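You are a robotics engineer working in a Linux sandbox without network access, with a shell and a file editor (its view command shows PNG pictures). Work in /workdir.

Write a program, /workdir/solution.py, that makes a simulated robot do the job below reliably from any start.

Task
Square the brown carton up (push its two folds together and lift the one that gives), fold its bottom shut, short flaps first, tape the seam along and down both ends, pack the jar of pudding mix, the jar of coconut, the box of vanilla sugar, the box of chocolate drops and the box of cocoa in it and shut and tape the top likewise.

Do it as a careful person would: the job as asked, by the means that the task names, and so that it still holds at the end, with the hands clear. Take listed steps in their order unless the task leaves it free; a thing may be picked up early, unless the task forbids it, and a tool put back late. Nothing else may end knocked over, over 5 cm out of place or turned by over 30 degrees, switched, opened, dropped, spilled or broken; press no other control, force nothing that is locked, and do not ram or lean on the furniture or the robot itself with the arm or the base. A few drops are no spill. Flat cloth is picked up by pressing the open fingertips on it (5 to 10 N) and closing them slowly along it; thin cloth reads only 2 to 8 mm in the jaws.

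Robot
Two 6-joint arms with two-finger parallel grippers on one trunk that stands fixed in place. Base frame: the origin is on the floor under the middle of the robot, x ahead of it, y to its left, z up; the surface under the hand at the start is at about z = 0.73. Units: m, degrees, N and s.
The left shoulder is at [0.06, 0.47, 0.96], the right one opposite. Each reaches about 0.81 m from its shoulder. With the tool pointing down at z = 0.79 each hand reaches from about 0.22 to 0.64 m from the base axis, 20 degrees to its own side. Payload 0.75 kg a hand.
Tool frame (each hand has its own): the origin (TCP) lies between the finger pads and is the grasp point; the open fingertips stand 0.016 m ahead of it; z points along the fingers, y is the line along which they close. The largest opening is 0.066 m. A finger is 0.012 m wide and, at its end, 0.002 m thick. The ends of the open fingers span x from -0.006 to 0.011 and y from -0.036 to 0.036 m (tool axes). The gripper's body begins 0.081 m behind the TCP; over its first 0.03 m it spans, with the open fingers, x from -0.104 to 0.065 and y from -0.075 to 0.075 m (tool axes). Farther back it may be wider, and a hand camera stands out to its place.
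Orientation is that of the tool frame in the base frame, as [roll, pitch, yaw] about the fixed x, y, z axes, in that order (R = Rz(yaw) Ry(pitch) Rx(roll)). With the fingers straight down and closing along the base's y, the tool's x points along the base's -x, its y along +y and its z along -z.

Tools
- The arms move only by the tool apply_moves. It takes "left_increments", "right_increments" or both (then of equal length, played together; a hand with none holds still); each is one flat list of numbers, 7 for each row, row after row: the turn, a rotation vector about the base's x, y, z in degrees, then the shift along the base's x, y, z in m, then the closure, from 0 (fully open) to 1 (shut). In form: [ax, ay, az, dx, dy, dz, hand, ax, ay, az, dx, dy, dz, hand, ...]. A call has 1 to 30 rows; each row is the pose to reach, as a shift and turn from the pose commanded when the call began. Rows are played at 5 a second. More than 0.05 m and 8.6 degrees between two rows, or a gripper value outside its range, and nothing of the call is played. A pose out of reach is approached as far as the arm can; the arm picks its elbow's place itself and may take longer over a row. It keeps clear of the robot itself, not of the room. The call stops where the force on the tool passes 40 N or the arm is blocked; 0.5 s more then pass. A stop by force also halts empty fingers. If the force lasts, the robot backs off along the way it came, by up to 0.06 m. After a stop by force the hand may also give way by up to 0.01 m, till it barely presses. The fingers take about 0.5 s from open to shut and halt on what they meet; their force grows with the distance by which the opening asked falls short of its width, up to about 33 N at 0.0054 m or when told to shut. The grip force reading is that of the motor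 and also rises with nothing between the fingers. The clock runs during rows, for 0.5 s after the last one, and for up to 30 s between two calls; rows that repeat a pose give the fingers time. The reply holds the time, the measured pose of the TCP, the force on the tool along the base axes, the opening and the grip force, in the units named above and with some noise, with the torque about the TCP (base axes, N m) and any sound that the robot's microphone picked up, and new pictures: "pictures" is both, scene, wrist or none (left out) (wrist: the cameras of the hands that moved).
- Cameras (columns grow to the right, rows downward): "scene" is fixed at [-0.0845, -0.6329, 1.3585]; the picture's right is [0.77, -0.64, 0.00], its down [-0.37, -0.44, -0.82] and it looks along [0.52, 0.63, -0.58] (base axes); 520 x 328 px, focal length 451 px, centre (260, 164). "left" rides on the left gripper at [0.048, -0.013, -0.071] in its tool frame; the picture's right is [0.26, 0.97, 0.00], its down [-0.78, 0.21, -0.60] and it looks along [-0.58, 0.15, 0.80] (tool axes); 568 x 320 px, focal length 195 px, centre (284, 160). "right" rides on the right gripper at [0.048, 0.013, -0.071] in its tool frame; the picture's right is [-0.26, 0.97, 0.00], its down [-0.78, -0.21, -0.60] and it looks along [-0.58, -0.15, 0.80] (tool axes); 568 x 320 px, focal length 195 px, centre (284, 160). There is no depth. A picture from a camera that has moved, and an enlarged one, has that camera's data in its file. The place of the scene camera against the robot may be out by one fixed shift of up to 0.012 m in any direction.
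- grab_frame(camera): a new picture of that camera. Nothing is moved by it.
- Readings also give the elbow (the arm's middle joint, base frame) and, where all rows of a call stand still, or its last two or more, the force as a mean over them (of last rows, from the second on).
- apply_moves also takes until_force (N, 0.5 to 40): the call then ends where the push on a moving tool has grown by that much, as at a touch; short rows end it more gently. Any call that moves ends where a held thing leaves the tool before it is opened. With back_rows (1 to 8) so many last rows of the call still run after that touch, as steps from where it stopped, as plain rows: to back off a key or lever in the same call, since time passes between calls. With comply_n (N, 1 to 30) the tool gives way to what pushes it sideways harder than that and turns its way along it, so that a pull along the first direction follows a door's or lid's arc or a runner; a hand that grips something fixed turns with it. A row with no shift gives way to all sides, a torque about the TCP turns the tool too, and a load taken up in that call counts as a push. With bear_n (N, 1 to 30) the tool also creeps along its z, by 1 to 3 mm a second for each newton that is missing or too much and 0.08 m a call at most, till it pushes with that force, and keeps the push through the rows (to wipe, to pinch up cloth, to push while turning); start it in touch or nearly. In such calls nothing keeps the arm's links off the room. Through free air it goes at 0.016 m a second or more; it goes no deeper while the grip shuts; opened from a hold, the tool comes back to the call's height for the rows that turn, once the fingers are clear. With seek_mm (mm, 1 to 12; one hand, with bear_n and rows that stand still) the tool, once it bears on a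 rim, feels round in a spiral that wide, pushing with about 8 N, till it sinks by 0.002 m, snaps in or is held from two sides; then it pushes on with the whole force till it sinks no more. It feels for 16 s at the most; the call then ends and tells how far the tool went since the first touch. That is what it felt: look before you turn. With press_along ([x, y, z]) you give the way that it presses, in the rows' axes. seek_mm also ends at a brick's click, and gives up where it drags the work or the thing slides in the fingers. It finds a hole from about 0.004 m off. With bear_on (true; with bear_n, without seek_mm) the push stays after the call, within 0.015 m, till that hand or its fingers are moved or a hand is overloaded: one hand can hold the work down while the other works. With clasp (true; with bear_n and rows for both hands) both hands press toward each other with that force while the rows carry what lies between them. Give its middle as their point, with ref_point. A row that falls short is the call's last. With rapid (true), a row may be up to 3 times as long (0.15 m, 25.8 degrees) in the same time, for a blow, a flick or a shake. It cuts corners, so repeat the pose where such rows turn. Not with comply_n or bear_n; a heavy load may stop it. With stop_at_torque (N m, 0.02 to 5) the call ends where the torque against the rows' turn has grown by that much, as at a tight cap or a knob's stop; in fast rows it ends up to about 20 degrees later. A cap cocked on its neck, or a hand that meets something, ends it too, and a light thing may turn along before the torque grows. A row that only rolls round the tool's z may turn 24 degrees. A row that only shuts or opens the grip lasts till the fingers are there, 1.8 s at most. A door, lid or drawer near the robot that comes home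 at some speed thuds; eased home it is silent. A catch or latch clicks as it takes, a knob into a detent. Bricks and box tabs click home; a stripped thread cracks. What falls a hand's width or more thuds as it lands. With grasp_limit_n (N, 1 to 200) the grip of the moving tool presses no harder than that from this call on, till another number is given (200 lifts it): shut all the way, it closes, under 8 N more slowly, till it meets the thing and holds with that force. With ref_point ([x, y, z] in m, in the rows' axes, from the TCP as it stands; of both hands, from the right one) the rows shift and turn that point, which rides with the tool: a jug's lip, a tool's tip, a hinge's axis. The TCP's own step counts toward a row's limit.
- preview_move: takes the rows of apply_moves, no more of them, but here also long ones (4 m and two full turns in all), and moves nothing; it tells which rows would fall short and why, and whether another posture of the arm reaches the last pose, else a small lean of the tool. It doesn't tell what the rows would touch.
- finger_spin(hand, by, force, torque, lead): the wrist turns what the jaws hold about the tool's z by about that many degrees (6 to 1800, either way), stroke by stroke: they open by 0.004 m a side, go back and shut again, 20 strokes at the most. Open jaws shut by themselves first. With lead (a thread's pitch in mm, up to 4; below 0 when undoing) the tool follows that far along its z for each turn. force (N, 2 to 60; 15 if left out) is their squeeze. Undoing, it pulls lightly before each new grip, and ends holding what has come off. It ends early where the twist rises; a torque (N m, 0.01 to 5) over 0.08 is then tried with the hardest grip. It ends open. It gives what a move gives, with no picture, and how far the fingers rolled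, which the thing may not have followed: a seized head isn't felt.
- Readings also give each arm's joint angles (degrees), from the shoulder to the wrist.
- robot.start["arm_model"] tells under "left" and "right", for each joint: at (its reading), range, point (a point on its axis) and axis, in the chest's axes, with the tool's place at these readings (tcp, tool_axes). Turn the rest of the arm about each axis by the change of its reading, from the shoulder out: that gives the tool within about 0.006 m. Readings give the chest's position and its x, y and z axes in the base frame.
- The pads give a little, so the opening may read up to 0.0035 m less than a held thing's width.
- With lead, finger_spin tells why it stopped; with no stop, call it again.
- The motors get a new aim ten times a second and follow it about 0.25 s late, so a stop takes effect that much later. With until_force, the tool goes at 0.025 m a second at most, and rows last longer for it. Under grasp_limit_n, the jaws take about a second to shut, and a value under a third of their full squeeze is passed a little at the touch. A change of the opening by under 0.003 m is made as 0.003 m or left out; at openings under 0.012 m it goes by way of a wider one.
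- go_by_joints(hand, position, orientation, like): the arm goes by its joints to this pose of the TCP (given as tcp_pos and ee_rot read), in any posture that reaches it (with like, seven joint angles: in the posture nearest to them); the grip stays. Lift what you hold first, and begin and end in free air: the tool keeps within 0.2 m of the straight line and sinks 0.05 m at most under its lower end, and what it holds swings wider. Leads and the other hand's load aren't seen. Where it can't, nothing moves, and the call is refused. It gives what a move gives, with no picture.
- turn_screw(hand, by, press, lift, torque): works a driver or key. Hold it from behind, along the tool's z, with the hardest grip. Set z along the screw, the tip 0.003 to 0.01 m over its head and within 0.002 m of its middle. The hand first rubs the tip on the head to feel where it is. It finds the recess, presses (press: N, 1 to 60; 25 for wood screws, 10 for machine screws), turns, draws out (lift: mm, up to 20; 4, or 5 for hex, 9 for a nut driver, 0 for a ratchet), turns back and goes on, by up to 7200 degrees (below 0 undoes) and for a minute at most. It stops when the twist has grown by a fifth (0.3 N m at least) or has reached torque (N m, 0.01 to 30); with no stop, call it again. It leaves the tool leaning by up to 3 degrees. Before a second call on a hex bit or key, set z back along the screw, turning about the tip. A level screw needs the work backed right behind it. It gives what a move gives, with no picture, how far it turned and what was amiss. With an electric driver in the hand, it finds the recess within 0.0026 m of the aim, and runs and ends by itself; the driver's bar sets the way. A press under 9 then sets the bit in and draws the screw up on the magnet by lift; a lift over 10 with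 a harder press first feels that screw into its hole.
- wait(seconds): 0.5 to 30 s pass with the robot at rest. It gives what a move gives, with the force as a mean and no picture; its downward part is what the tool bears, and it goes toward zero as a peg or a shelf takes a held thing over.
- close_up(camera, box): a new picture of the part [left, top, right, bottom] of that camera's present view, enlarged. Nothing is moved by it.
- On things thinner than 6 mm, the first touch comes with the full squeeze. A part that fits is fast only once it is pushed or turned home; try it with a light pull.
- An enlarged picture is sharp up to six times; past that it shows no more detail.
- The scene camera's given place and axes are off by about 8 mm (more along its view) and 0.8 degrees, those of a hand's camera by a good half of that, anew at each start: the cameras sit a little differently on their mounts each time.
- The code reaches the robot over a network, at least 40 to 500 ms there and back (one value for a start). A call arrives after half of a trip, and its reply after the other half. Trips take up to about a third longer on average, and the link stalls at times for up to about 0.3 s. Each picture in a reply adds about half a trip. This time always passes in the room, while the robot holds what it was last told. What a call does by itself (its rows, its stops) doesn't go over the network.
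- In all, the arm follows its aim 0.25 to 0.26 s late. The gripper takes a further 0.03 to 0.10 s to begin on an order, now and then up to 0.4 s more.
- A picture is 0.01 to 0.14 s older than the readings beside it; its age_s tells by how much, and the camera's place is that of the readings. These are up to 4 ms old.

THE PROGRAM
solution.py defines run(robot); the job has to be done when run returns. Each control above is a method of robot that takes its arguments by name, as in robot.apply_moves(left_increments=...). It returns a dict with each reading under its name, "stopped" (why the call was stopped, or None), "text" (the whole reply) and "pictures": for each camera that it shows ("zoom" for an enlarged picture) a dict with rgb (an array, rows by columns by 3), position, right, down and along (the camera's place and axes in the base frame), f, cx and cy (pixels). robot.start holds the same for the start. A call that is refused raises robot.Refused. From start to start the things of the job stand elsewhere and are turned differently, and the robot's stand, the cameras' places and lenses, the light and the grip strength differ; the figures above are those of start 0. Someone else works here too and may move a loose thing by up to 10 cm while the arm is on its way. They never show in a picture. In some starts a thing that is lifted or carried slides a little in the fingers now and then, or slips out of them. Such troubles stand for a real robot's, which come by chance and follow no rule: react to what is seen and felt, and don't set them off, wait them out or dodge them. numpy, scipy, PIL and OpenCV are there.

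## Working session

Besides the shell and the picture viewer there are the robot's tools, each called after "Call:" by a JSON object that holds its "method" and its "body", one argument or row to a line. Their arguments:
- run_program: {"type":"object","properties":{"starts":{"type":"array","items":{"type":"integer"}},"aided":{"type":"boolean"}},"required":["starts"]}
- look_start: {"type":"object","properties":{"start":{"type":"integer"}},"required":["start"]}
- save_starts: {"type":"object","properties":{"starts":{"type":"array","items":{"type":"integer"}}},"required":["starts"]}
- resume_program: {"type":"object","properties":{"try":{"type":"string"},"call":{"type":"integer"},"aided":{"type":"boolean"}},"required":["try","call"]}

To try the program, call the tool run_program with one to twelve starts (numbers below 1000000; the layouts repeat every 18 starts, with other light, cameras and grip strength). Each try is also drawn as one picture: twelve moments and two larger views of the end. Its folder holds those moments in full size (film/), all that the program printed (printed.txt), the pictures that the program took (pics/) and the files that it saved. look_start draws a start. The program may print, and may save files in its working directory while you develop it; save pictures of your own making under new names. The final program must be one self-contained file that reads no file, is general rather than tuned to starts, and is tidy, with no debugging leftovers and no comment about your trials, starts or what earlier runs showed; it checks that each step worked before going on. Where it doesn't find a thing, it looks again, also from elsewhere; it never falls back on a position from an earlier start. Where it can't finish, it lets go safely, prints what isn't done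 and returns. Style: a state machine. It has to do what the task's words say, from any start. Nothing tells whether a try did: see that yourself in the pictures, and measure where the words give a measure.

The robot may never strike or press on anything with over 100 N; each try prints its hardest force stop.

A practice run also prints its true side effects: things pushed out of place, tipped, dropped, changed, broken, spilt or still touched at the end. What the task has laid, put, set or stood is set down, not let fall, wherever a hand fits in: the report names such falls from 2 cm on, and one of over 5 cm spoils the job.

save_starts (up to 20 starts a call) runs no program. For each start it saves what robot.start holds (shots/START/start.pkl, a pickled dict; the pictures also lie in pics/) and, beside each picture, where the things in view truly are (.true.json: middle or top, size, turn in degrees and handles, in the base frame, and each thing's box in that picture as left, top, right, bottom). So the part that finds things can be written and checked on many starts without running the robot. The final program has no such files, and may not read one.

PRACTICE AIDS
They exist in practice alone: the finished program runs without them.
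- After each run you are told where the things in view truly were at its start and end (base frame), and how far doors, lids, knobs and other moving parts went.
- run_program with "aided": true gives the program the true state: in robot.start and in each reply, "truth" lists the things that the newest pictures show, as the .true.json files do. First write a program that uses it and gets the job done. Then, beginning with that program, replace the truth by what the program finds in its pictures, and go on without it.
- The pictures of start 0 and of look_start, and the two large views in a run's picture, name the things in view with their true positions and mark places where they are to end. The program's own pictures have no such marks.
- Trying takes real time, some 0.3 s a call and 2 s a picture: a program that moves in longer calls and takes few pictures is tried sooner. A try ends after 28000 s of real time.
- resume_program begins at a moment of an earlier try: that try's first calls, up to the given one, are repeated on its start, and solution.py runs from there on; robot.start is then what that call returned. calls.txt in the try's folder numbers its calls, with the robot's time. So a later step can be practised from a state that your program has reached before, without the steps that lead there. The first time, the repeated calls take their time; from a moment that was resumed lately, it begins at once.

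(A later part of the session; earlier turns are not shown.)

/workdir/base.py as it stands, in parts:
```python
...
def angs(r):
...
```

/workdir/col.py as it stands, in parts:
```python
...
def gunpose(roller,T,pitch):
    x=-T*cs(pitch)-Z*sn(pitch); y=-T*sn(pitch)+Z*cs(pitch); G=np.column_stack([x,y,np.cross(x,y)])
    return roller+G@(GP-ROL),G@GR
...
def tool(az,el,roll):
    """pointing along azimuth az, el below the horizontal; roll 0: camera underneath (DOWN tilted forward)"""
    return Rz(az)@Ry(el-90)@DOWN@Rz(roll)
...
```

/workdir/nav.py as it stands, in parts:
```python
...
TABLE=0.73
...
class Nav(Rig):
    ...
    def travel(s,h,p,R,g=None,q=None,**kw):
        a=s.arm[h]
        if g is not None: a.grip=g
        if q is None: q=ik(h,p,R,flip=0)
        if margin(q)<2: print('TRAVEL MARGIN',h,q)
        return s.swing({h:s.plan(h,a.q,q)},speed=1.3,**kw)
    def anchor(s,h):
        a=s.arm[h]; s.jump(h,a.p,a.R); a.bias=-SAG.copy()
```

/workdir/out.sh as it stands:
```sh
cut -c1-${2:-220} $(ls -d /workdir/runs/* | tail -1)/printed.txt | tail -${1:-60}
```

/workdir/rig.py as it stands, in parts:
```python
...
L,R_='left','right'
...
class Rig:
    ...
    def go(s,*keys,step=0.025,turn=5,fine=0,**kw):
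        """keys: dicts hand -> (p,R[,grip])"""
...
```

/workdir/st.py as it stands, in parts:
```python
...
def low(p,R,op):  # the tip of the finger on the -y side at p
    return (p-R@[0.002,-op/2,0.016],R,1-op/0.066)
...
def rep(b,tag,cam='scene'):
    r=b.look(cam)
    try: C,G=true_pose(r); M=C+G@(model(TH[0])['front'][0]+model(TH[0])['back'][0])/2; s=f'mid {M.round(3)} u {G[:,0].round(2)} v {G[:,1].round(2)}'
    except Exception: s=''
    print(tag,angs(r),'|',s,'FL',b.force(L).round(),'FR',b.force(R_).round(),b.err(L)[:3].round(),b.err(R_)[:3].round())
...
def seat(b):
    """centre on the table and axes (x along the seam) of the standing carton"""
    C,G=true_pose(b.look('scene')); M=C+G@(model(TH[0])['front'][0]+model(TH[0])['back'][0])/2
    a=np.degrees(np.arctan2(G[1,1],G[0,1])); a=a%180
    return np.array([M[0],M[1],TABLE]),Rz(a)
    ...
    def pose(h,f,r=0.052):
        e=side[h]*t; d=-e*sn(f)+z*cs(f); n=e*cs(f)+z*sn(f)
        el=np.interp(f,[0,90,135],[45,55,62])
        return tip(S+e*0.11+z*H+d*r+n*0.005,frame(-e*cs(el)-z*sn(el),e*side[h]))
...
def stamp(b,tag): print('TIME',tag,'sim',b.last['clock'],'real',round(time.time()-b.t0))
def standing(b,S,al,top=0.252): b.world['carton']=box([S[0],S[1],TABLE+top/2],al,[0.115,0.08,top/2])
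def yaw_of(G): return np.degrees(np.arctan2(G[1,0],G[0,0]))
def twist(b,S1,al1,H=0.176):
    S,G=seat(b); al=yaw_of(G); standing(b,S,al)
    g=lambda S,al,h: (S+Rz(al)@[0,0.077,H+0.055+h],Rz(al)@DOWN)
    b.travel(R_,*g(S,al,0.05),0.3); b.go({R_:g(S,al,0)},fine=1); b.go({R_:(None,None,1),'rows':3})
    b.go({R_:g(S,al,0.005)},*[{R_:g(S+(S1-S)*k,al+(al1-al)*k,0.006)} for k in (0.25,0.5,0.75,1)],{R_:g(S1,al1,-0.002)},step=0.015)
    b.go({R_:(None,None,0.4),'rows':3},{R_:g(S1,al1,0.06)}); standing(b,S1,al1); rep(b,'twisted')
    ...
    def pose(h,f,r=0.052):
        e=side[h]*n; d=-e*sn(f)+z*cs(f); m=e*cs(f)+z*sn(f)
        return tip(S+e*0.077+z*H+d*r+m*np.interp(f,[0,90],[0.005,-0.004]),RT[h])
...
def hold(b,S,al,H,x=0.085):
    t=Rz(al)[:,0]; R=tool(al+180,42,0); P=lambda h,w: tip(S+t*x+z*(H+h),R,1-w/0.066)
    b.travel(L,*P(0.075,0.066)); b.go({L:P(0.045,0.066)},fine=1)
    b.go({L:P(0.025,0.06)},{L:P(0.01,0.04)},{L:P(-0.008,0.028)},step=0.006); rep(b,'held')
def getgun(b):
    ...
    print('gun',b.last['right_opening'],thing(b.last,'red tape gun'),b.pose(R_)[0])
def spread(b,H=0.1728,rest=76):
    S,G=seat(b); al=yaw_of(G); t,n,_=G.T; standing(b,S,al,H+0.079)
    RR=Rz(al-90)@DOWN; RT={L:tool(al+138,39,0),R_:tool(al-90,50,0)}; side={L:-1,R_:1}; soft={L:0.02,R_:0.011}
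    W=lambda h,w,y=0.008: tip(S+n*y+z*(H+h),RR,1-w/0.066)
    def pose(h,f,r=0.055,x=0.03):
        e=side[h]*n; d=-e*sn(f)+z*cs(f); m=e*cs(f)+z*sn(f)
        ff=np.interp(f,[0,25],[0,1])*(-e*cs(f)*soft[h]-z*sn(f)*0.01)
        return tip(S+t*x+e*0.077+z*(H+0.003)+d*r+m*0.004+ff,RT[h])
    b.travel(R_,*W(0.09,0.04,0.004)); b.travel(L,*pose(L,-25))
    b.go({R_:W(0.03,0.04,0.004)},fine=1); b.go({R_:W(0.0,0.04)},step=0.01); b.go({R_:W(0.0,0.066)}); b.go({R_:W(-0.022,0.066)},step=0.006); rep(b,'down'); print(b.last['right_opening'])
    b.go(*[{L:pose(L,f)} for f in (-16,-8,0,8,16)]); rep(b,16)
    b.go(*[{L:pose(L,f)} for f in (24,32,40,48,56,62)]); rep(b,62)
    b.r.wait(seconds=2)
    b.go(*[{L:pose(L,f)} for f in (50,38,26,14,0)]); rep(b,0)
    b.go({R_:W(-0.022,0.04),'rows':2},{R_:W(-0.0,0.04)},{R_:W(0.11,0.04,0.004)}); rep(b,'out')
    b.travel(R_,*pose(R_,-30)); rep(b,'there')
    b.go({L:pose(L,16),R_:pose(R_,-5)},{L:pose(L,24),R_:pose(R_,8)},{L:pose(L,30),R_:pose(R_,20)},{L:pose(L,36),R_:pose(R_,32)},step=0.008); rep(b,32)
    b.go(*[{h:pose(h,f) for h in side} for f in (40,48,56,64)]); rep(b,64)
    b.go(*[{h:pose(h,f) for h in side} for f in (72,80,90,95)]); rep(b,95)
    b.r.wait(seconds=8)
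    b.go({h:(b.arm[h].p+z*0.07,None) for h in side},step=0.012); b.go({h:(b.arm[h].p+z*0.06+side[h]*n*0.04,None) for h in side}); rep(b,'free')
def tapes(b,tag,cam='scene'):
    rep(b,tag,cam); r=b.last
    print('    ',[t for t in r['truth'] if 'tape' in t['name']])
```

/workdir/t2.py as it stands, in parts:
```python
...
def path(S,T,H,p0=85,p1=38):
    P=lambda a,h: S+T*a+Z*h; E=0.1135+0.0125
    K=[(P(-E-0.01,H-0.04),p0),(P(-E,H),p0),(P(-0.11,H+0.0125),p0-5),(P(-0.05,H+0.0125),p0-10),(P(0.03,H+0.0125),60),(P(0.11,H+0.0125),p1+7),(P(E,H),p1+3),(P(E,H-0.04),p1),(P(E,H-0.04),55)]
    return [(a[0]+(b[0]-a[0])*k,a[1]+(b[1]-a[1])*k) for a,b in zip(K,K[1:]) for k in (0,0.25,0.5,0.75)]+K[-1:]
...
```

Call:
{"method": "resume_program", "body": {
  "try": "runs/047_start15",
  "call": 123,
  "aided": true
}}

```text
start 15: the program ran to its end; ended at 397 s after 60 calls; force stops 0; side effects: carton back bottom is still touched; tape gun is still touched; picture: runs/055_start15/film.png
truly, at the start (base frame, m): jar of pudding mix middle [0.342, 0.039, 0.763], turned -177.0 degrees; brown carton inside top [0.366, -0.17, 0.808], turned -85.0 degrees; jar of coconut middle [0.458, 0.146, 0.763], turned 45.0 degrees; box of vanilla sugar middle [0.339, 0.197, 0.748], turned 158.0 degrees; box of chocolate drops middle [0.631, 0.171, 0.749], turned 46.0 degrees; box of cocoa middle [0.504, 0.269, 0.761], turned -164.0 degrees; brown carton left wall middle [0.407, -0.131, 0.738], turned to 2.0 degrees (shut 90.0, open 0.0); brown carton left bottom flap middle [0.322, -0.139, 0.738], turned to 0.0 degrees (shut 90.0, open 0.0); brown carton front bottom flap middle [0.322, -0.174, 0.732], turned to 0.0 degrees (shut 90.0, open 0.0); brown carton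 left top flap middle [0.491, -0.123, 0.738], turned to 0.0 degrees (shut 90.0, open 0.0); brown carton front top flap middle [0.499, -0.158, 0.732], turned to 0.0 degrees (shut 90.0, open 0.0); brown carton back wall middle [0.423, -0.315, 0.741], turned to 178.0 degrees (shut 90.0, open 0.0); brown carton back bottom flap middle [0.335, -0.323, 0.741], turned to 0.0 degrees (shut 90.0, open 0.0); brown carton back top flap middle [0.512, -0.307, 0.741], turned to 0.0 degrees (shut 90.0, open 0.0); carton leaflet middle [0.797, -0.151, 0.863], turned -103.0 degrees
truly, at the end (base frame, m): brown carton middle [0.391, -0.167, 0.856], turned -41.0 degrees; jar of pudding mix middle [0.342, 0.056, 0.763], turned -175.0 degrees; jar of coconut middle [0.46, 0.172, 0.763], turned 51.0 degrees; box of vanilla sugar middle [0.339, 0.197, 0.748], turned 158.0 degrees; box of chocolate drops middle [0.631, 0.171, 0.749], turned 46.0 degrees; box of cocoa middle [0.504, 0.269, 0.761], turned -164.0 degrees; brown carton left bottom flap middle [0.388, -0.064, 0.906], turned to 86.0 degrees (shut 90.0, open 0.0); red tape gun middle [0.588, -0.244, 0.998], turned -73.0 degrees; brown carton left wall middle [0.361, -0.038, 0.856], turned to 87.4 degrees (shut 90.0, open 0.0); brown carton back bottom flap middle [0.477, -0.081, 0.927], turned to 57.9 degrees (shut 90.0, open 0.0); brown carton back wall middle [0.498, -0.056, 0.856], turned to 92.6 degrees (shut 90.0, open 0.0); brown carton front bottom flap middle [0.391, -0.167, 0.945], turned to -0.7 degrees (shut 90.0, open 0.0); brown carton right bottom flap middle [0.501, -0.159, 0.904], turned to 88.9 degrees (shut 90.0, open 0.0); brown carton left top flap middle [0.361, -0.038, 0.771], turned to -0.0 degrees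 (shut 90.0, open 0.0); brown carton right wall middle [0.529, -0.186, 0.856], turned to 87.4 degrees (shut 90.0, open 0.0); brown carton back top flap middle [0.498, -0.056, 0.768], turned to -0.8 degrees (shut 90.0, open 0.0)
truly, parts that move: brown carton left wall turns from 90 (shut) to 0 (open) degrees: 2 at the start, 2 to 88 on the way, 87.4 at the end; brown carton left bottom flap turns from 90 (shut) to 0 (open) degrees: 0 at the start, 0 to 104.2 on the way, 86 at the end; brown carton front bottom flap turns from 90 (shut) to 0 (open) degrees: 0 at the start, -0.9 to 5.9 on the way, -0.7 at the end; brown carton left top flap turns from 90 (shut) to 0 (open) degrees: 0 at the start, 0 to 0 on the way, -0 at the end; brown carton front top flap turns from 90 (shut) to 0 (open) degrees: 0 at the start, -3.2 to 1.1 on the way, -0.8 at the end; brown carton back wall turns from 90 (shut) to 0 (open) degrees: 178 at the start, 91.9 to 178 on the way, 92.6 at the end; brown carton back bottom flap turns from 90 (shut) to 0 (open) degrees: 0 at the start, 0 to 88 on the way, 57.9 at the end; brown carton back top flap turns from 90 (shut) to 0 (open) degrees: 0 at the start, -0.8 to 2.8 on the way, -0.8 at the end
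 fB=-0.6 lB=79.5 rB=87.8 w=87.8 | mid [ 0.41  -0.131  0.856] u [-0.  0. -1.] v [-0.82  0.57  0.  ] FL [ 11. -13.  -3.] FR [-12. -12.  -7.] [-2.  1. -9.] [ 1. -1. -1.]
there bB=26.2 fB=-0.6 fT=1.1 lB=79.5 rB=87.8 w=87.8 | mid [ 0.41  -0.131  0.856] u [-0.  0. -1.] v [-0.82  0.57  0.  ] FL [  9. -10.  -4.] FR [10.  8.  0.] [-2.  2. -9.] [-1. -2.  3.]
FAR left [0.038  0.0228 0.007 ]
32 bB=28.3 bT=2.8 fB=5.9 lB=80.4 rB=87.5 w=88.0 | mid [ 0.435 -0.116  0.856] u [-0.  0. -1.] v [-0.75  0.67  0.  ] FL [ 3. 23.  5.] FR [-21. -23.   4.] [38. 23.  7.] [-5. -6. -5.]
FAR left [0.0568 0.0334 0.0246]
64 bB=39.3 fB=0.6 fT=-2.0 lB=82.5 rB=88.5 w=87.3 | mid [ 0.449 -0.107  0.856] u [-0. -0. -1.] v [-0.7   0.72  0.  ] FL [20. 14. 15.] FR [-24. -24.   3.] [57. 33. 25.] [-10.  -6.  -8.]
95 bB=85.8 fB=-0.9 fT=-3.0 lB=93.2 rB=89.6 w=87.5 | mid [ 0.459 -0.097  0.856] u [ 0.  0. -1.] v [-0.71  0.71 -0.  ] FL [ 3. -2.  7.] FR [ 0.  0. 11.] [6. 1. 8.] [-1.  2.  7.]
free bB=50.7 bT=1.8 fB=-0.7 lB=85.2 rB=88.6 w=87.7 | mid [ 0.457 -0.096  0.856] u [ 0.  0. -1.] v [-0.7   0.72 -0.  ] FL [-1.  1. -9.] FR [ 0.  3. -7.] [  2.  -1. -11.] [-1. -2.  1.]
TIME 3 sim 357.3 real 143
{'name': 'red tape gun', 'centre': [0.534, -0.572, 0.759], 'size': [0.307, 0.125, 0.058], 'yaw': 0.0, 'tilt': 0, 'foot_top_z': [0.73, 0.788], 'handles': [[0.44, -0.589, 0.759]]}
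0 [array([-23.0595,  33.6189, 129.0671, 146.9017,  31.64  ,  12.8391]), array([-23.0595,  23.6867, 130.6593, 137.3816,  25.0281,  23.6298]), array([-23.0595,  14.4175, 130.4735, 118.917 ,  19.1028,  43.4996])]
[ 3.3 -1.7  0.9 -0.3 -0.6 -0.3]
gun 0.022 {'name': 'red tape gun', 'centre': [0.527, -0.574, 0.844], 'size': [0.307, 0.125, 0.058], 'yaw': -1.0, 'tilt': 6, 'foot_top_z': [0.798, 0.89], 'handles': [[0.434, -0.59, 0.854]]} [ 0.4813 -0.5879  0.8435]
TIME 4 sim 378.6 real 182
FAR left [ 0.0013 -0.0054  0.0318]
held bB=57.6 bT=-0.8 fB=-0.7 lB=86.0 rB=88.9 w=87.4 | mid [ 0.445 -0.112  0.856] u [-0. -0. -1.] v [-0.75  0.66 -0.  ] FL [-2.  0. 22.] FR [  3.  -1. -11.] [ 1. -5. 32.] [-4.  0. -7.]
TIME 5 sim 386.7 real 208
before bB=57.9 bT=-0.8 fB=-0.7 lB=86.0 rB=88.9 w=87.4 | mid [ 0.445 -0.112  0.856] u [-0. -0. -1.] v [-0.75  0.66 -0.  ] FL [-4.  3. 21.] FR [-17.  -6.  -8.] [ 1. -6. 31.] [ -3.   0. -14.]
     [{'name': 'red tape gun', 'centre': [0.587, -0.244, 0.999], 'size': [0.307, 0.125, 0.058], 'yaw': -73.0, 'tilt': 87, 'foot_top_z': [0.84, 1.157], 'handles': [[0.572, -0.225, 1.091]]}]
[ 0.5887 -0.2419  0.9986]
TIME 6 sim 396.4 real 243
```

```bash
cd /workdir; sh out.sh 100 230 | head -24; tail -3 $(ls -d runs/* | tail -1)/calls.txt
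```

```text
TIME 0 sim 273.6 real 0
FAR left [0.0011 0.0002 0.0323]
twisted bB=0.3 fB=-0.6 fT=1.0 lB=76.1 rB=76.9 w=87.4 | mid [ 0.411 -0.128  0.856] u [-0.  0. -1.] v [-0.81  0.58  0.  ] FL [-1.  2.  3.] FR [ 2.  1. -8.] [-1.  2. -5.] [-0.  0. -0.]
TIME 2 sim 295.4 real 33
down bB=0.3 bT=1.4 fB=-0.6 fT=-0.5 lB=90.3 rB=90.6 w=88.0 | mid [ 0.411 -0.126  0.856] u [ 0. -0. -1.] v [-0.82  0.57 -0.  ] FL [-5.  6.  1.] FR [2. 3. 8.] [-0. -2.  1.] [1. 1. 7.]
0.0518
16 bB=11.6 bT=0.9 fB=-0.6 lB=92.4 rB=92.7 w=88.0 | mid [ 0.412 -0.129  0.856] u [ 0.  0. -1.] v [-0.82  0.57  0.  ] FL [-10.  20.   1.] FR [-1. -2.  5.] [10.  6. -1.] [ 2. -2.  1.]
62 bB=50.0 bT=0.3 fB=-0.6 fT=0.9 lB=94.1 rB=94.4 w=88.1 | mid [ 0.412 -0.131  0.856] u [ 0. -0. -1.] v [-0.82  0.57 -0.  ] FL [ 8. -0. 13.] FR [ 1. -2.  5.] [11.  4. 15.] [ 2. -4. -2.]
0 bB=26.4 fB=-0.6 fT=1.1 lB=104.2 rB=119.1 w=88.1 | mid [ 0.411 -0.13   0.876] u [ 0.16 -0.13 -0.98] v [-0.81  0.55 -0.2 ] FL [ 14. -16.  -4.] FR [-2. -2.  3.] [ -1.   0. -10.] [ 0. -3. -3.]
out bB=26.2 fB=-0.6 lB=79.5 rB=87.8 w=87.8 | mid [ 0.41  -0.131  0.856] u [-0.  0. -1.] v [-0.82  0.57  0.  ] FL [ 11. -13.  -3.] FR [-12. -12.  -7.] [-2.  1. -9.] [ 1. -1. -1.]
there bB=26.2 fB=-0.6 fT=1.1 lB=79.5 rB=87.8 w=87.8 | mid [ 0.41  -0.131  0.856] u [-0.  0. -1.] v [-0.82  0.57  0.  ] FL [  9. -10.  -4.] FR [10.  8.  0.] [-2.  2. -9.] [-1. -2.  3.]
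FAR left [0.038  0.0228 0.007 ]
32 bB=28.3 bT=2.8 fB=5.9 lB=80.4 rB=87.5 w=88.0 | mid [ 0.435 -0.116  0.856] u [-0.  0. -1.] v [-0.75  0.67  0.  ] FL [ 3. 23.  5.] FR [-21. -23.   4.] [38. 23.  7.] [-5. -6. -5.]
FAR left [0.0568 0.0334 0.0246]
64 bB=39.3 fB=0.6 fT=-2.0 lB=82.5 rB=88.5 w=87.3 | mid [ 0.449 -0.107  0.856] u [-0. -0. -1.] v [-0.7   0.72  0.  ] FL [20. 14. 15.] FR [-24. -24.   3.] [57. 33. 25.] [-10.  -6.  -8.]
95 bB=85.8 fB=-0.9 fT=-3.0 lB=93.2 rB=89.6 w=87.5 | mid [ 0.459 -0.097  0.856] u [ 0.  0. -1.] v [-0.71  0.71 -0.  ] FL [ 3. -2.  7.] FR [ 0.  0. 11.] [6. 1. 8.] [-1.  2.  7.]
free bB=50.7 bT=1.8 fB=-0.7 lB=85.2 rB=88.6 w=87.7 | mid [ 0.457 -0.096  0.856] u [ 0.  0. -1.] v [-0.7   0.72 -0.  ] FL [-1.  1. -9.] FR [ 0.  3. -7.] [  2.  -1. -11.] [-1. -2.  1.]
TIME 3 sim 357.3 real 143
{'name': 'red tape gun', 'centre': [0.534, -0.572, 0.759], 'size': [0.307, 0.125, 0.058], 'yaw': 0.0, 'tilt': 0, 'foot_top_z': [0.73, 0.788], 'handles': [[0.44, -0.589, 0.759]]}
0 [array([-23.0595,  33.6189, 129.0671, 146.9017,  31.64  ,  12.8391]), array([-23.0595,  23.6867, 130.6593, 137.3816,  25.0281,  23.6298]), array([-23.0595,  14.4175, 130.4735, 118.917 ,  19.1028,  43.4996])]
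[ 3.3 -1.7  0.9 -0.3 -0.6 -0.3]
gun 0.022 {'name': 'red tape gun', 'centre': [0.527, -0.574, 0.844], 'size': [0.307, 0.125, 0.058], 'yaw': -1.0, 'tilt': 6, 'foot_top_z': [0.798, 0.89], 'handles': [[0.434, -0.59, 0.854]]} [ 0.4813 -0.5879  0.8435]
TIME 4 sim 378.6 real 182
FAR left [ 0.0013 -0.0054  0.0318]
181 395.1 s apply_moves
182 396.4 s apply_moves
183 396.9 s grab_frame
```

```bash
cd /workdir
python - <<'E'
s=open('/workdir/st.py').read()
i=s.index("    b.r.wait(seconds=2)\n"); j=s.index("    b.r.wait(seconds=8)\n    b.go({h:(b.arm[h].p+z*0.07")
s=s[:i]+'''    b.go(*[{L:pose(L,f)} for f in (70,80,90)]); rep(b,90)
    b.go({R_:W(-0.022,0.04),'rows':2},{R_:W(-0.0,0.04)},{R_:W(0.11,0.04,0.004),L:pose(L,100)}); rep(b,'out')
    b.travel(R_,*pose(R_,-30,x=0)); rep(b,'there')
    b.go(*[{R_:pose(R_,f,0.06,0)} for f in (-20,-10,0,8,16)]); rep(b,16)
    b.go(*[{R_:pose(R_,f,0.06,0)} for f in (24,32,40)]); rep(b,40)
    b.go(*[{R_:pose(R_,f,0.057,0)} for f in (48,56,64)]); rep(b,64)
    b.go(*[{R_:pose(R_,f,0.054,0)} for f in (72,80,90,95)]); rep(b,95)
'''+s[j:]
s=s.replace("def pose(h,f,r=0.055,x=0.03):","def pose(h,f,r=0.047,x=0.03):")
open('/workdir/st.py','w').write(s)
E
```

```text
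(no output)
```

Call:
{"method": "resume_program", "body": {
  "try": "runs/047_start15",
  "call": 123,
  "aided": true
}}

```text
start 15: the program crashed; ended at 388 s after 58 calls; force stops 2, the hardest at 40 N; side effects: carton is still touched; tape gun is still touched; picture: runs/056_start15/film.png
truly, at the start (base frame, m): jar of pudding mix middle [0.342, 0.039, 0.763], turned -177.0 degrees; brown carton inside top [0.366, -0.17, 0.808], turned -85.0 degrees; jar of coconut middle [0.458, 0.146, 0.763], turned 45.0 degrees; box of vanilla sugar middle [0.339, 0.197, 0.748], turned 158.0 degrees; box of chocolate drops middle [0.631, 0.171, 0.749], turned 46.0 degrees; box of cocoa middle [0.504, 0.269, 0.761], turned -164.0 degrees; brown carton left wall middle [0.407, -0.131, 0.738], turned to 2.0 degrees (shut 90.0, open 0.0); brown carton left bottom flap middle [0.322, -0.139, 0.738], turned to 0.0 degrees (shut 90.0, open 0.0); brown carton front bottom flap middle [0.322, -0.174, 0.732], turned to 0.0 degrees (shut 90.0, open 0.0); brown carton left top flap middle [0.491, -0.123, 0.738], turned to 0.0 degrees (shut 90.0, open 0.0); brown carton front top flap middle [0.499, -0.158, 0.732], turned to 0.0 degrees (shut 90.0, open 0.0); brown carton back wall middle [0.423, -0.315, 0.741], turned to 178.0 degrees (shut 90.0, open 0.0); brown carton back bottom flap middle [0.335, -0.323, 0.741], turned to 0.0 degrees (shut 90.0, open 0.0); brown carton back top flap middle [0.512, -0.307, 0.741], turned to 0.0 degrees (shut 90.0, open 0.0); carton leaflet middle [0.797, -0.151, 0.863], turned -103.0 degrees
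truly, at the end (base frame, m): brown carton middle [0.484, -0.019, 0.886], turned -15.0 degrees; jar of pudding mix middle [0.342, 0.056, 0.763], turned -175.0 degrees; jar of coconut middle [0.46, 0.172, 0.763], turned 51.0 degrees; box of vanilla sugar middle [0.339, 0.197, 0.748], turned 158.0 degrees; box of chocolate drops middle [0.631, 0.171, 0.749], turned 46.0 degrees; box of cocoa middle [0.504, 0.269, 0.761], turned -164.0 degrees; red tape gun middle [0.535, -0.571, 0.846], turned 0.0 degrees; brown carton front top flap middle [0.462, -0.104, 0.884], turned to 1.4 degrees (shut 90.0, open 0.0); brown carton left wall middle [0.377, 0.01, 0.809], turned to 89.5 degrees (shut 90.0, open 0.0); brown carton left top flap middle [0.355, -0.072, 0.808], turned to -1.4 degrees (shut 90.0, open 0.0); brown carton left bottom flap middle [0.427, 0.054, 0.81], turned to 78.5 degrees (shut 90.0, open 0.0); brown carton front bottom flap middle [0.507, 0.067, 0.887], turned to -0.7 degrees (shut 90.0, open 0.0); brown carton right bottom flap middle [0.57, 0.014, 0.81], turned to 81.4 degrees (shut 90.0, open 0.0); brown carton back wall middle [0.486, -0.017, 0.732], turned to 90.5 degrees (shut 90.0, open 0.0); brown carton back top flap middle [0.463, -0.103, 0.732], turned to 1.2 degrees (shut 90.0, open 0.0); brown carton right wall middle [0.593, -0.046, 0.809], turned to 89.5 degrees (shut 90.0, open 0.0)
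truly, parts that move: brown carton left wall turns from 90 (shut) to 0 (open) degrees: 2 at the start, 2 to 89.5 on the way, 89.5 at the end; brown carton left bottom flap turns from 90 (shut) to 0 (open) degrees: 0 at the start, 0 to 96 on the way, 78.5 at the end; brown carton front bottom flap turns from 90 (shut) to 0 (open) degrees: 0 at the start, -1.4 to 5.4 on the way, -0.7 at the end; brown carton left top flap turns from 90 (shut) to 0 (open) degrees: 0 at the start, -1.5 to 0 on the way, -1.4 at the end; brown carton front top flap turns from 90 (shut) to 0 (open) degrees: 0 at the start, -0.4 to 1.4 on the way, 1.4 at the end; brown carton back wall turns from 90 (shut) to 0 (open) degrees: 178 at the start, 90.5 to 178 on the way, 90.5 at the end; brown carton back bottom flap turns from 90 (shut) to 0 (open) degrees: 0 at the start, 0 to 51 on the way, 22.9 at the end; brown carton back top flap turns from 90 (shut) to 0 (open) degrees: 0 at the start, -1.5 to 8.2 on the way, 1.2 at the end
083  0.855] u [-0.19 -0.86 -0.47] v [-0.98  0.22 -0.  ] FL [-2.  1. -8.] FR [ 1.  2. -8.] [ 38.  41. -39.] [ 2. -1.  9.]
TIME 3 sim 355.0 real 201
{'name': 'red tape gun', 'centre': [0.534, -0.572, 0.759], 'size': [0.307, 0.125, 0.058], 'yaw': 0.0, 'tilt': 0, 'foot_top_z': [0.73, 0.788], 'handles': [[0.44, -0.589, 0.759]]}
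0 [array([-23.0595,  33.6189, 129.0671, 146.9017,  31.64  ,  12.8391]), array([-23.0595,  23.6867, 130.6593, 137.3816,  25.0281,  23.6298]), array([-23.0595,  14.4175, 130.4735, 118.917 ,  19.1028,  43.4996])]
SWING OFF right [-23.1  18.1 130.2 124.6  20.1  36.9] [-23.0595  19.8715 130.7999 131.4069  22.4534  30.1541]
[-0.1 -0.2  2.2 -0.1  0.4 -0. ]
gun 0.0217 {'name': 'red tape gun', 'centre': [0.532, -0.569, 0.841], 'size': [0.307, 0.125, 0.058], 'yaw': 0.0, 'tilt': 8, 'foot_top_z': [0.789, 0.893], 'handles': [[0.44, -0.587, 0.854]]} [ 0.4833 -0.5838  0.8439]
TIME 4 sim 376.1 real 243
FAR left [ 0.0303  0.0337 -0.0287]
FAR left [ 0.0324  0.0285 -0.004 ]
held bT=1.2 fB=-0.7 fT=1.4 lB=78.4 lT=-1.4 rB=81.5 w=89.5 | mid [ 0.485 -0.018  0.809] u [-0.25 -0.97 -0.01] v [-0.97  0.25  0.  ] FL [ 1. -5. 16.] FR [ 5. -3. -9.] [32. 28. -4.] [-1.  4. -6.]
TIME 5 sim 386.6 real 272
TRAVEL MARGIN right None
Traceback (most recent call last):
  File "solution.py", line 13, in run
    b.travel(R_,*gunpose(S-T*0.16+z*(H-0.04),T,85),1); tapes(b,'before'); print(b.pose(R_)[0]+b.pose(R_)[1]@GR.T@(-GP)); stamp(b,6)
    ~~~~~~~~^^^^^^^^^^^^^^^^^^^^^^^^^^^^^^^^^^^^^^^^^
  File "/workdir/nav.py", line 43, in travel
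    return s.swing({h:s.plan(h,a.q,q)},speed=1.3,**kw)
                      ~~~~~~^^^^^^^^^
  File "/workdir/nav.py", line 19, in plan
    r0,r1=s.room(h,q0,other),s.room(h,q1,other); p0,p1=fk(h,q0)[0],fk(h,q1)[0]
                             ~~~~~~^^^^^^^^^^^^
  File "/workdir/nav.py", line 15, in room
    A=s.body(h,q)
  File "/workdir/nav.py", line 12, in body
    A=arm(h,q,0.066*(1-s.arm[h].grip))[:-6]
      ~~~^^^^^^^^^^^^^^^^^^^^^^^^^^^^^
  File "/workdir/col.py", line 18, in arm
    p,R,e,w=fk(h,q,True); t=np.linspace(0,1,8)[:,None]
            ~~^^^^^^^^^^
  File "/workdir/kin.py", line 8, in fk
    s=SG[h]; R=Rz(s*q[0]); e=SH[h]+R@Ry(q[1]+OFF)@[0,0,LU]
                    ~^^^
TypeError: 'NoneType' object is not subscriptable
```

```bash
cd /workdir; sh out.sh 100 230 | head -22; tail -3 $(ls -d runs/* | tail -1)/calls.txt
```

```text
TIME 0 sim 273.6 real 0
FAR left [0.0011 0.0002 0.0323]
twisted bB=0.3 fB=-0.5 fT=0.7 lB=76.1 rB=76.9 w=87.4 | mid [ 0.412 -0.129  0.856] u [ 0.  0. -1.] v [-0.81  0.59  0.  ] FL [-1.  2.  3.] FR [ 1.  2. -8.] [-1.  2. -5.] [-1.  0. -0.]
TIME 2 sim 295.4 real 47
down bB=0.3 bT=0.9 fB=-0.5 fT=-0.4 lB=90.9 rB=91.7 w=87.9 | mid [ 0.413 -0.128  0.856] u [-0.  0. -1.] v [-0.82  0.57  0.  ] FL [-4.  5.  2.] FR [2. 2. 8.] [-1. -2.  1.] [1. 1. 5.]
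0.0522
16 bB=9.8 bT=0.7 fB=-0.5 lB=93.6 rB=94.3 w=88.0 | mid [ 0.413 -0.131  0.856] u [-0.  0. -1.] v [-0.82  0.57  0.  ] FL [-9. 18.  2.] FR [-2. -2.  3.] [11.  6. -1.] [ 2. -2. -0.]
62 bB=43.2 fB=-0.5 fT=0.6 lB=95.0 rB=95.5 w=88.1 | mid [ 0.414 -0.134  0.856] u [-0. -0. -1.] v [-0.82  0.57  0.  ] FL [10. -0. 12.] FR [-1. -4.  2.] [14.  5. 16.] [ 3. -5. -2.]
FAR left [0.0095 0.0002 0.0347]
90 bB=51.0 fB=-0.5 fT=1.0 lB=96.0 rB=96.5 w=88.0 | mid [ 0.414 -0.134  0.856] u [-0. -0. -1.] v [-0.82  0.57  0.  ] FL [-0.  6. 20.] FR [-3. -5.  1.] [10.  0. 35.] [ 3. -6. -4.]
out bB=19.1 bT=-1.5 fB=-0.3 lB=77.4 rB=85.7 w=88.4 | mid [ 0.394 -0.163  0.856] u [-0.  0. -1.] v [-0.81  0.59  0.  ] FL [ 3. -4.  5.] FR [-12. -11.  -7.] [ 3.  3. -1.] [ 1. -3. -5.]
there bB=19.1 bT=-0.9 fB=2.7 fT=1.4 lB=77.4 rB=85.7 w=88.4 | mid [ 0.41  -0.169  0.868] u [-0.08 -0.16 -0.98] v [-0.9   0.43 -0.  ] FL [2. 1. 5.] FR [10.  4.  0.] [ 6.  6. -4.] [ 0. -2.  1.]
16 bB=19.4 fB=5.4 fT=1.4 lB=77.4 rB=85.7 w=88.4 | mid [ 0.431 -0.16   0.883] u [-0.21 -0.45 -0.87] v [-0.94  0.35  0.04] FL [ 6. 11. -2.] FR [-11. -22.   9.] [ 20.  20. -19.] [ 6. -8. 10.]
FAR right [ 0.0145 -0.014   0.023 ]
40 bB=21.5 bT=8.2 fB=5.2 fT=1.4 lB=77.9 rB=86.2 w=88.2 | mid [ 0.449 -0.149  0.878] u [-0.2  -0.54 -0.82] v [-0.96  0.26  0.06] FL [ 4. 22. -6.] FR [-15. -30.  17.] [ 28.  30. -31.] [ 14. -14.  23.]
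STOP stopped in row 3 (right hand): the force on the tool passed its limit at 40 N (the readings are from after the stop); the commanded pose is now the me
64 bB=22.0 bT=3.1 fB=1.0 fT=1.4 lB=78.4 rB=86.7 w=88.2 | mid [ 0.459 -0.146  0.876] u [-0.11 -0.6  -0.79] v [-0.98  0.18 -0.  ] FL [-1.  2. -2.] FR [ 2.  2. -3.] [ 28.  33. -38.] [0. 0. 0.]
STOP stopped in row 6 (right hand): the force on the tool passed its limit at 40 N (the readings are from after the stop); the commanded pose is now the me
95 bB=23.7 bT=8.1 fB=2.0 fT=1.4 lB=78.9 rB=87.2 w=88.1 | mid [ 0.464 -0.137  0.871] u [-0.13 -0.6  -0.79] v [-0.98  0.22 -0.  ] FL [-1.  2.  0.] FR [-3. -1. -3.] [ 38.  43. -43.] [0. 0. 0.]
FAR left [ 0.0371  0.0413 -0.0376]
FAR left [ 0.0375  0.0411 -0.039 ]
free bB=23.5 fB=-1.4 fT=1.4 lB=79.0 lT=-1.5 rB=87.1 rT=1.3 w=88.1 | mid [ 0.476 -0.083  0.855] u [-0.19 -0.86 -0.47] v [-0.98  0.22 -0.  ] FL [-2.  1. -8.] FR [ 1.  2. -8.] [ 38.  41. -39.] [ 2. -1.  9.]
179 386.6 s apply_moves
180 387.0 s grab_frame
181 387.7 s grab_frame
```

```bash
cd /workdir
python - <<'E'
s=open('/workdir/st.py').read()
i=s.index('def spread('); j=s.index('def tapes(')
s=s[:i]+'''def spread(b,H=0.1728):
    S,G=seat(b); al=yaw_of(G); t,n,_=G.T; standing(b,S,al,H+0.079)
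    RR=Rz(al-90)@DOWN; RL=tool(al+145,46,-28); RY=tool(al-90,50,0)
    W=lambda h,w,y=0.008: tip(S+n*y+z*(H+h),RR,1-w/0.066)
    def at(e,f,r,x,soft):
        d=-e*sn(f)+z*cs(f); m=e*cs(f)+z*sn(f)
        return S+t*x+e*0.077+z*(H+0.003)+d*r+m*0.004+np.interp(f,[0,25],[0,1])*(-e*cs(f)*soft-z*sn(f)*0.01)
    X=lambda f,w=0.066,dn=0: low(at(-n,f,0.047,0.035,0.02)+n*dn,RL,w)
    Y=lambda f,dn=0: tip(at(n,f,0.058,0.02,0.008)+n*dn,RY)
    b.travel(R_,*W(0.09,0.04,0.004)); b.travel(L,*X(-25))
    b.go({R_:W(0.03,0.04,0.004)},fine=1); b.go({R_:W(0.0,0.04)},step=0.01); b.go({R_:W(0.0,0.066)}); b.go({R_:W(-0.019,0.066)},step=0.006); rep(b,'down')
    b.go(*[{L:X(f)} for f in (-16,-8,0,8,16,24,32,40,48,56,64)]); rep(b,64)
    b.r.wait(seconds=1)
    b.go(*[{L:X(f)} for f in (50,38,26)],{L:X(14),R_:W(-0.008,0.066)},{L:X(5)}); rep(b,5)
    b.go({R_:W(-0.005,0.04)},{R_:W(0.11,0.04,0.004)}); rep(b,'out')
    b.travel(R_,*Y(-30)); b.go({R_:Y(-10)},{R_:Y(2),L:X(14)},step=0.01); rep(b,'there')
    b.go(*[{L:X(f),R_:Y(8)} for f in (22,30,40,50,60)]); rep(b,60)
    b.go(*[{L:X(f),R_:Y(np.interp(f,[70,95],[8,-2]))} for f in (70,80,90,100)],{L:X(100,0.056)}); rep(b,100); print(b.last['left_opening'])
    b.go(*[{R_:Y(f),L:X(100,0.056,np.interp(f,[0,20],[0,0.014]))} for f in (4,10,16,24,32)]); rep(b,32)
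    b.go(*[{R_:Y(f),L:X(100,0.056,0.014*cs(f))} for f in (40,48,56,64)]); rep(b,64)
    b.go(*[{R_:Y(f),L:X(100,0.056,0.014*cs(f))} for f in (72,80,90,95)]); rep(b,95)
    b.r.wait(seconds=8)
    b.go({L:X(100,0.066)},{L:X(80),R_:Y(80)},{L:X(65),R_:Y(65)},{L:X(50),R_:Y(50)},{L:X(30),R_:Y(30)},step=0.012); b.go({h:(b.arm[h].p+z*0.07,None) for h in SG}); rep(b,'free')
'''+s[j:]
open('/workdir/st.py','w').write(s)
E
cat > solution.py <<'E'
import sys,time; sys.path.insert(0,'/workdir')
from st import *
def run(robot):
    b=Nav(robot); stamp(b,0)
    b.go({L:(b.arm[L].p+[-0.05,0.15,0.03],None),R_:(b.arm[R_].p+[0,-0.08,0.06],None)})
    for h in SG: b.anchor(h)
    twist(b,np.array([0.41,-0.13,TABLE]),145); stamp(b,2)
    spread(b); stamp(b,3)
    if 'fB=5' not in angs(b.last) and 'fB=6' not in angs(b.last): return
    S,G=seat(b); al=yaw_of(G); standing(b,S,al,0.23)
    getgun(b); stamp(b,4)
    hold(b,S,al,0.178); stamp(b,5)
    S,G=seat(b); al=yaw_of(G); standing(b,S,al,0.18); T=G[:,0]; H=0.178
    b.travel(R_,*gunpose(S-T*0.15+z*(H-0.04),T,80),1); tapes(b,'before'); print(b.pose(R_)[0]+b.pose(R_)[1]@GR.T@(-GP)); stamp(b,6)
E
```

```text
(no output)
```

Call:
{"method": "resume_program", "body": {
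  "try": "runs/047_start15",
  "call": 123,
  "aided": true
}}

```text
start 15: the program ran to its end; ended at 362 s after 44 calls; force stops 2, the hardest at 40 N; side effects: none; picture: runs/057_start15/film.png
truly, at the start (base frame, m): jar of pudding mix middle [0.342, 0.039, 0.763], turned -177.0 degrees; brown carton inside top [0.366, -0.17, 0.808], turned -85.0 degrees; jar of coconut middle [0.458, 0.146, 0.763], turned 45.0 degrees; box of vanilla sugar middle [0.339, 0.197, 0.748], turned 158.0 degrees; box of chocolate drops middle [0.631, 0.171, 0.749], turned 46.0 degrees; box of cocoa middle [0.504, 0.269, 0.761], turned -164.0 degrees; brown carton left wall middle [0.407, -0.131, 0.738], turned to 2.0 degrees (shut 90.0, open 0.0); brown carton left bottom flap middle [0.322, -0.139, 0.738], turned to 0.0 degrees (shut 90.0, open 0.0); brown carton front bottom flap middle [0.322, -0.174, 0.732], turned to 0.0 degrees (shut 90.0, open 0.0); brown carton left top flap middle [0.491, -0.123, 0.738], turned to 0.0 degrees (shut 90.0, open 0.0); brown carton front top flap middle [0.499, -0.158, 0.732], turned to 0.0 degrees (shut 90.0, open 0.0); brown carton back wall middle [0.423, -0.315, 0.741], turned to 178.0 degrees (shut 90.0, open 0.0); brown carton back bottom flap middle [0.335, -0.323, 0.741], turned to 0.0 degrees (shut 90.0, open 0.0); brown carton back top flap middle [0.512, -0.307, 0.741], turned to 0.0 degrees (shut 90.0, open 0.0); carton leaflet middle [0.797, -0.151, 0.863], turned -103.0 degrees
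truly, at the end (base frame, m): brown carton middle [0.393, -0.136, 0.856], turned -47.0 degrees; jar of pudding mix middle [0.342, 0.056, 0.763], turned -175.0 degrees; brown carton inside top [0.449, -0.084, 0.901], turned -47.0 degrees; jar of coconut middle [0.46, 0.172, 0.763], turned 51.0 degrees; box of vanilla sugar middle [0.339, 0.197, 0.748], turned 158.0 degrees; box of chocolate drops middle [0.631, 0.171, 0.749], turned 46.0 degrees; box of cocoa middle [0.504, 0.269, 0.761], turned -164.0 degrees; brown carton back bottom flap middle [0.495, -0.042, 0.942], turned to 21.7 degrees (shut 90.0, open 0.0); brown carton front bottom flap middle [0.396, -0.133, 0.945], turned to 7.7 degrees (shut 90.0, open 0.0); brown carton left bottom flap middle [0.399, -0.03, 0.908], turned to 82.4 degrees (shut 90.0, open 0.0); brown carton back wall middle [0.506, -0.032, 0.856], turned to 90.1 degrees (shut 90.0, open 0.0); brown carton right bottom flap middle [0.499, -0.139, 0.908], turned to 82.5 degrees (shut 90.0, open 0.0); brown carton left wall middle [0.374, -0.002, 0.856], turned to 89.9 degrees (shut 90.0, open 0.0); brown carton right wall middle [0.525, -0.166, 0.856], turned to 89.9 degrees (shut 90.0, open 0.0); brown carton left top flap middle [0.373, -0.001, 0.771], turned to -1.3 degrees (shut 90.0, open 0.0); brown carton right top flap middle [0.524, -0.166, 0.771], turned to 1.4 degrees (shut 90.0, open 0.0)
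truly, parts that move: brown carton left wall turns from 90 (shut) to 0 (open) degrees: 2 at the start, 2 to 89.9 on the way, 89.9 at the end; brown carton left bottom flap turns from 90 (shut) to 0 (open) degrees: 0 at the start, 0 to 88.8 on the way, 82.4 at the end; brown carton front bottom flap turns from 90 (shut) to 0 (open) degrees: 0 at the start, -0.6 to 19.7 on the way, 7.7 at the end; brown carton left top flap turns from 90 (shut) to 0 (open) degrees: 0 at the start, -1.4 to 0 on the way, -1.3 at the end; brown carton front top flap turns from 90 (shut) to 0 (open) degrees: 0 at the start, -0.7 to 2.2 on the way, 1.3 at the end; brown carton back wall turns from 90 (shut) to 0 (open) degrees: 178 at the start, 90 to 178 on the way, 90.1 at the end; brown carton back bottom flap turns from 90 (shut) to 0 (open) degrees: 0 at the start, 0 to 47 on the way, 21.7 at the end; brown carton back top flap turns from 90 (shut) to 0 (open) degrees: 0 at the start, -7.4 to 15.3 on the way, 4.8 at the end
 0.57 -0.  ] FL [-5.  5.  2.] FR [ 2.  4. 12.] [ 1. -2.  2.] [ 1.  2. 10.]
64 bB=46.7 fB=-0.6 fT=1.2 lB=88.4 rB=88.7 w=87.8 | mid [ 0.415 -0.133  0.856] u [ 0.  0. -1.] v [-0.82  0.58  0.  ] FL [ 4.  7. 16.] FR [-1. -6.  8.] [13.  6. 17.] [ 3. -4.  2.]
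5 bB=21.8 bT=-0.5 fB=-0.6 fT=1.1 lB=83.9 rB=86.6 w=88.2 | mid [ 0.414 -0.131  0.86 ] u [ 0.03 -0.02 -1.  ] v [-0.83  0.56 -0.03] FL [ 14. -15.  -2.] FR [-2. -2. -6.] [ -0.   1. -10.] [ 1. -1. -2.]
out bB=21.3 bT=-0.5 fB=-0.6 lB=78.1 rB=86.5 w=88.3 | mid [ 0.415 -0.131  0.856] u [-0.  0. -1.] v [-0.83  0.56  0.  ] FL [ 11. -14.  -3.] FR [-12. -14.  -7.] [ -1.   2. -10.] [ 1. -0. -3.]
there bB=21.3 fB=1.9 fT=1.1 lB=78.2 rB=86.5 w=88.3 | mid [ 0.415 -0.13   0.857] u [ 0.  0. -1.] v [-0.82  0.57  0.  ] FL [-11.  15.  -1.] FR [-8. -9. -4.] [ 0.  2. -2.] [-0. -2.  1.]
FAR left [0.0277 0.0168 0.0242]
60 bB=23.2 fB=6.4 fT=1.2 lB=78.8 rB=86.6 w=88.3 | mid [ 0.431 -0.138  0.856] u [-0.  0. -1.] v [-0.84  0.54  0.  ] FL [10. 10. 20.] FR [-13. -17.   0.] [28. 17. 24.] [-1. -4. -0.]
FAR left [0.0238 0.0111 0.02  ]
100 bB=21.2 bT=-7.4 fB=9.5 lB=79.6 rB=84.9 w=88.9 | mid [ 0.421 -0.153  0.856] u [-0. -0. -1.] v [-0.83  0.56 -0.  ] FL [ 6.  7. 10.] FR [7. 4. 2.] [24. 11. 20.] [-3. -3. -1.]
0.0556
FAR left [0.0603 0.0389 0.0205]
32 bB=17.5 bT=6.8 fB=18.5 lB=80.6 rB=81.0 w=89.9 | mid [ 0.448 -0.14   0.86 ] u [-0.04 -0.06 -1.  ] v [-0.82  0.57  0.  ] FL [ 2. 37. 13.] FR [-17. -24.   9.] [60. 39. 20.] [-1. -7.  3.]
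STOP stopped in row 4 (right hand): the force on the tool passed its limit at 40 N (the readings are from after the stop); the commanded pose is now the me
64 bB=19.0 fB=18.1 fT=1.3 lB=81.4 lT=-1.4 rB=81.4 w=89.9 | mid [ 0.462 -0.124  0.86 ] u [-0.07 -0.09 -0.99] v [-0.81  0.59  0.  ] FL [-4.  6. -1.] FR [1. 2. 2.] [0. 0. 0.] [0. 0. 0.]
STOP stopped in row 6 (right hand): the force on the tool passed its limit at 40 N (the readings are from after the stop); the commanded pose is now the me
95 bB=19.8 fB=19.3 fT=1.3 lB=81.8 lT=-1.4 rB=81.8 w=89.9 | mid [ 0.465 -0.121  0.86 ] u [-0.07 -0.09 -0.99] v [-0.81  0.59  0.  ] FL [-5.  6. -1.] FR [-2. -1.  0.] [0. 0. 0.] [0. 0. 0.]
STOP stopped in row 11 (left hand): the arm was blocked (hand on something outside); the commanded pose is now the measured one
free bB=21.9 bT=4.8 fB=13.7 lB=82.5 lT=-1.4 rB=82.5 w=89.9 | mid [ 0.452 -0.106  0.912] u [ 0.01  0.11 -0.99] v [-0.67  0.73  0.08] FL [  1.   3. -10.] FR [ 0. -0. -7.] [ 0. -2. -3.] [ 1. -1. 15.]
TIME 3 sim 361.1 real 201
```

```bash
cd /workdir; sh out.sh 100 230 | head -18; tail -3 $(ls -d runs/* | tail -1)/calls.txt
```

```text
TIME 0 sim 273.6 real 0
FAR left [ 0.0012 -0.0005  0.0331]
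twisted bB=0.3 fB=-0.6 fT=0.8 lB=76.1 rB=76.9 w=87.4 | mid [ 0.413 -0.129  0.856] u [ 0.  0. -1.] v [-0.81  0.58 -0.  ] FL [-2.  2.  2.] FR [ 2.  1. -6.] [-1.  1. -5.] [-0. -1. -1.]
TIME 2 sim 295.3 real 45
down bB=0.3 bT=1.3 fB=-0.6 fT=-0.5 lB=84.2 rB=84.7 w=87.9 | mid [ 0.413 -0.127  0.856] u [ 0. -0. -1.] v [-0.82  0.57 -0.  ] FL [-5.  5.  2.] FR [ 2.  4. 12.] [ 1. -2.  2.] [ 1.  2. 10.]
64 bB=46.7 fB=-0.6 fT=1.2 lB=88.4 rB=88.7 w=87.8 | mid [ 0.415 -0.133  0.856] u [ 0.  0. -1.] v [-0.82  0.58  0.  ] FL [ 4.  7. 16.] FR [-1. -6.  8.] [13.  6. 17.] [ 3. -4.  2.]
5 bB=21.8 bT=-0.5 fB=-0.6 fT=1.1 lB=83.9 rB=86.6 w=88.2 | mid [ 0.414 -0.131  0.86 ] u [ 0.03 -0.02 -1.  ] v [-0.83  0.56 -0.03] FL [ 14. -15.  -2.] FR [-2. -2. -6.] [ -0.   1. -10.] [ 1. -1. -2.]
out bB=21.3 bT=-0.5 fB=-0.6 lB=78.1 rB=86.5 w=88.3 | mid [ 0.415 -0.131  0.856] u [-0.  0. -1.] v [-0.83  0.56  0.  ] FL [ 11. -14.  -3.] FR [-12. -14.  -7.] [ -1.   2. -10.] [ 1. -0. -3.]
there bB=21.3 fB=1.9 fT=1.1 lB=78.2 rB=86.5 w=88.3 | mid [ 0.415 -0.13   0.857] u [ 0.  0. -1.] v [-0.82  0.57  0.  ] FL [-11.  15.  -1.] FR [-8. -9. -4.] [ 0.  2. -2.] [-0. -2.  1.]
FAR left [0.0277 0.0168 0.0242]
60 bB=23.2 fB=6.4 fT=1.2 lB=78.8 rB=86.6 w=88.3 | mid [ 0.431 -0.138  0.856] u [-0.  0. -1.] v [-0.84  0.54  0.  ] FL [10. 10. 20.] FR [-13. -17.   0.] [28. 17. 24.] [-1. -4. -0.]
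FAR left [0.0238 0.0111 0.02  ]
100 bB=21.2 bT=-7.4 fB=9.5 lB=79.6 rB=84.9 w=88.9 | mid [ 0.421 -0.153  0.856] u [-0. -0. -1.] v [-0.83  0.56 -0.  ] FL [ 6.  7. 10.] FR [7. 4. 2.] [24. 11. 20.] [-3. -3. -1.]
0.0556
FAR left [0.0603 0.0389 0.0205]
32 bB=17.5 bT=6.8 fB=18.5 lB=80.6 rB=81.0 w=89.9 | mid [ 0.448 -0.14   0.86 ] u [-0.04 -0.06 -1.  ] v [-0.82  0.57  0.  ] FL [ 2. 37. 13.] FR [-17. -24.   9.] [60. 39. 20.] [-1. -7.  3.]
STOP stopped in row 4 (right hand): the force on the tool passed its limit at 40 N (the readings are from after the stop); the commanded pose is now the me
64 bB=19.0 fB=18.1 fT=1.3 lB=81.4 lT=-1.4 rB=81.4 w=89.9 | mid [ 0.462 -0.124  0.86 ] u [-0.07 -0.09 -0.99] v [-0.81  0.59  0.  ] FL [-4.  6. -1.] FR [1. 2. 2.] [0. 0. 0.] [0. 0. 0.]
165 359.3 s apply_moves
166 361.1 s apply_moves
167 361.5 s grab_frame
```

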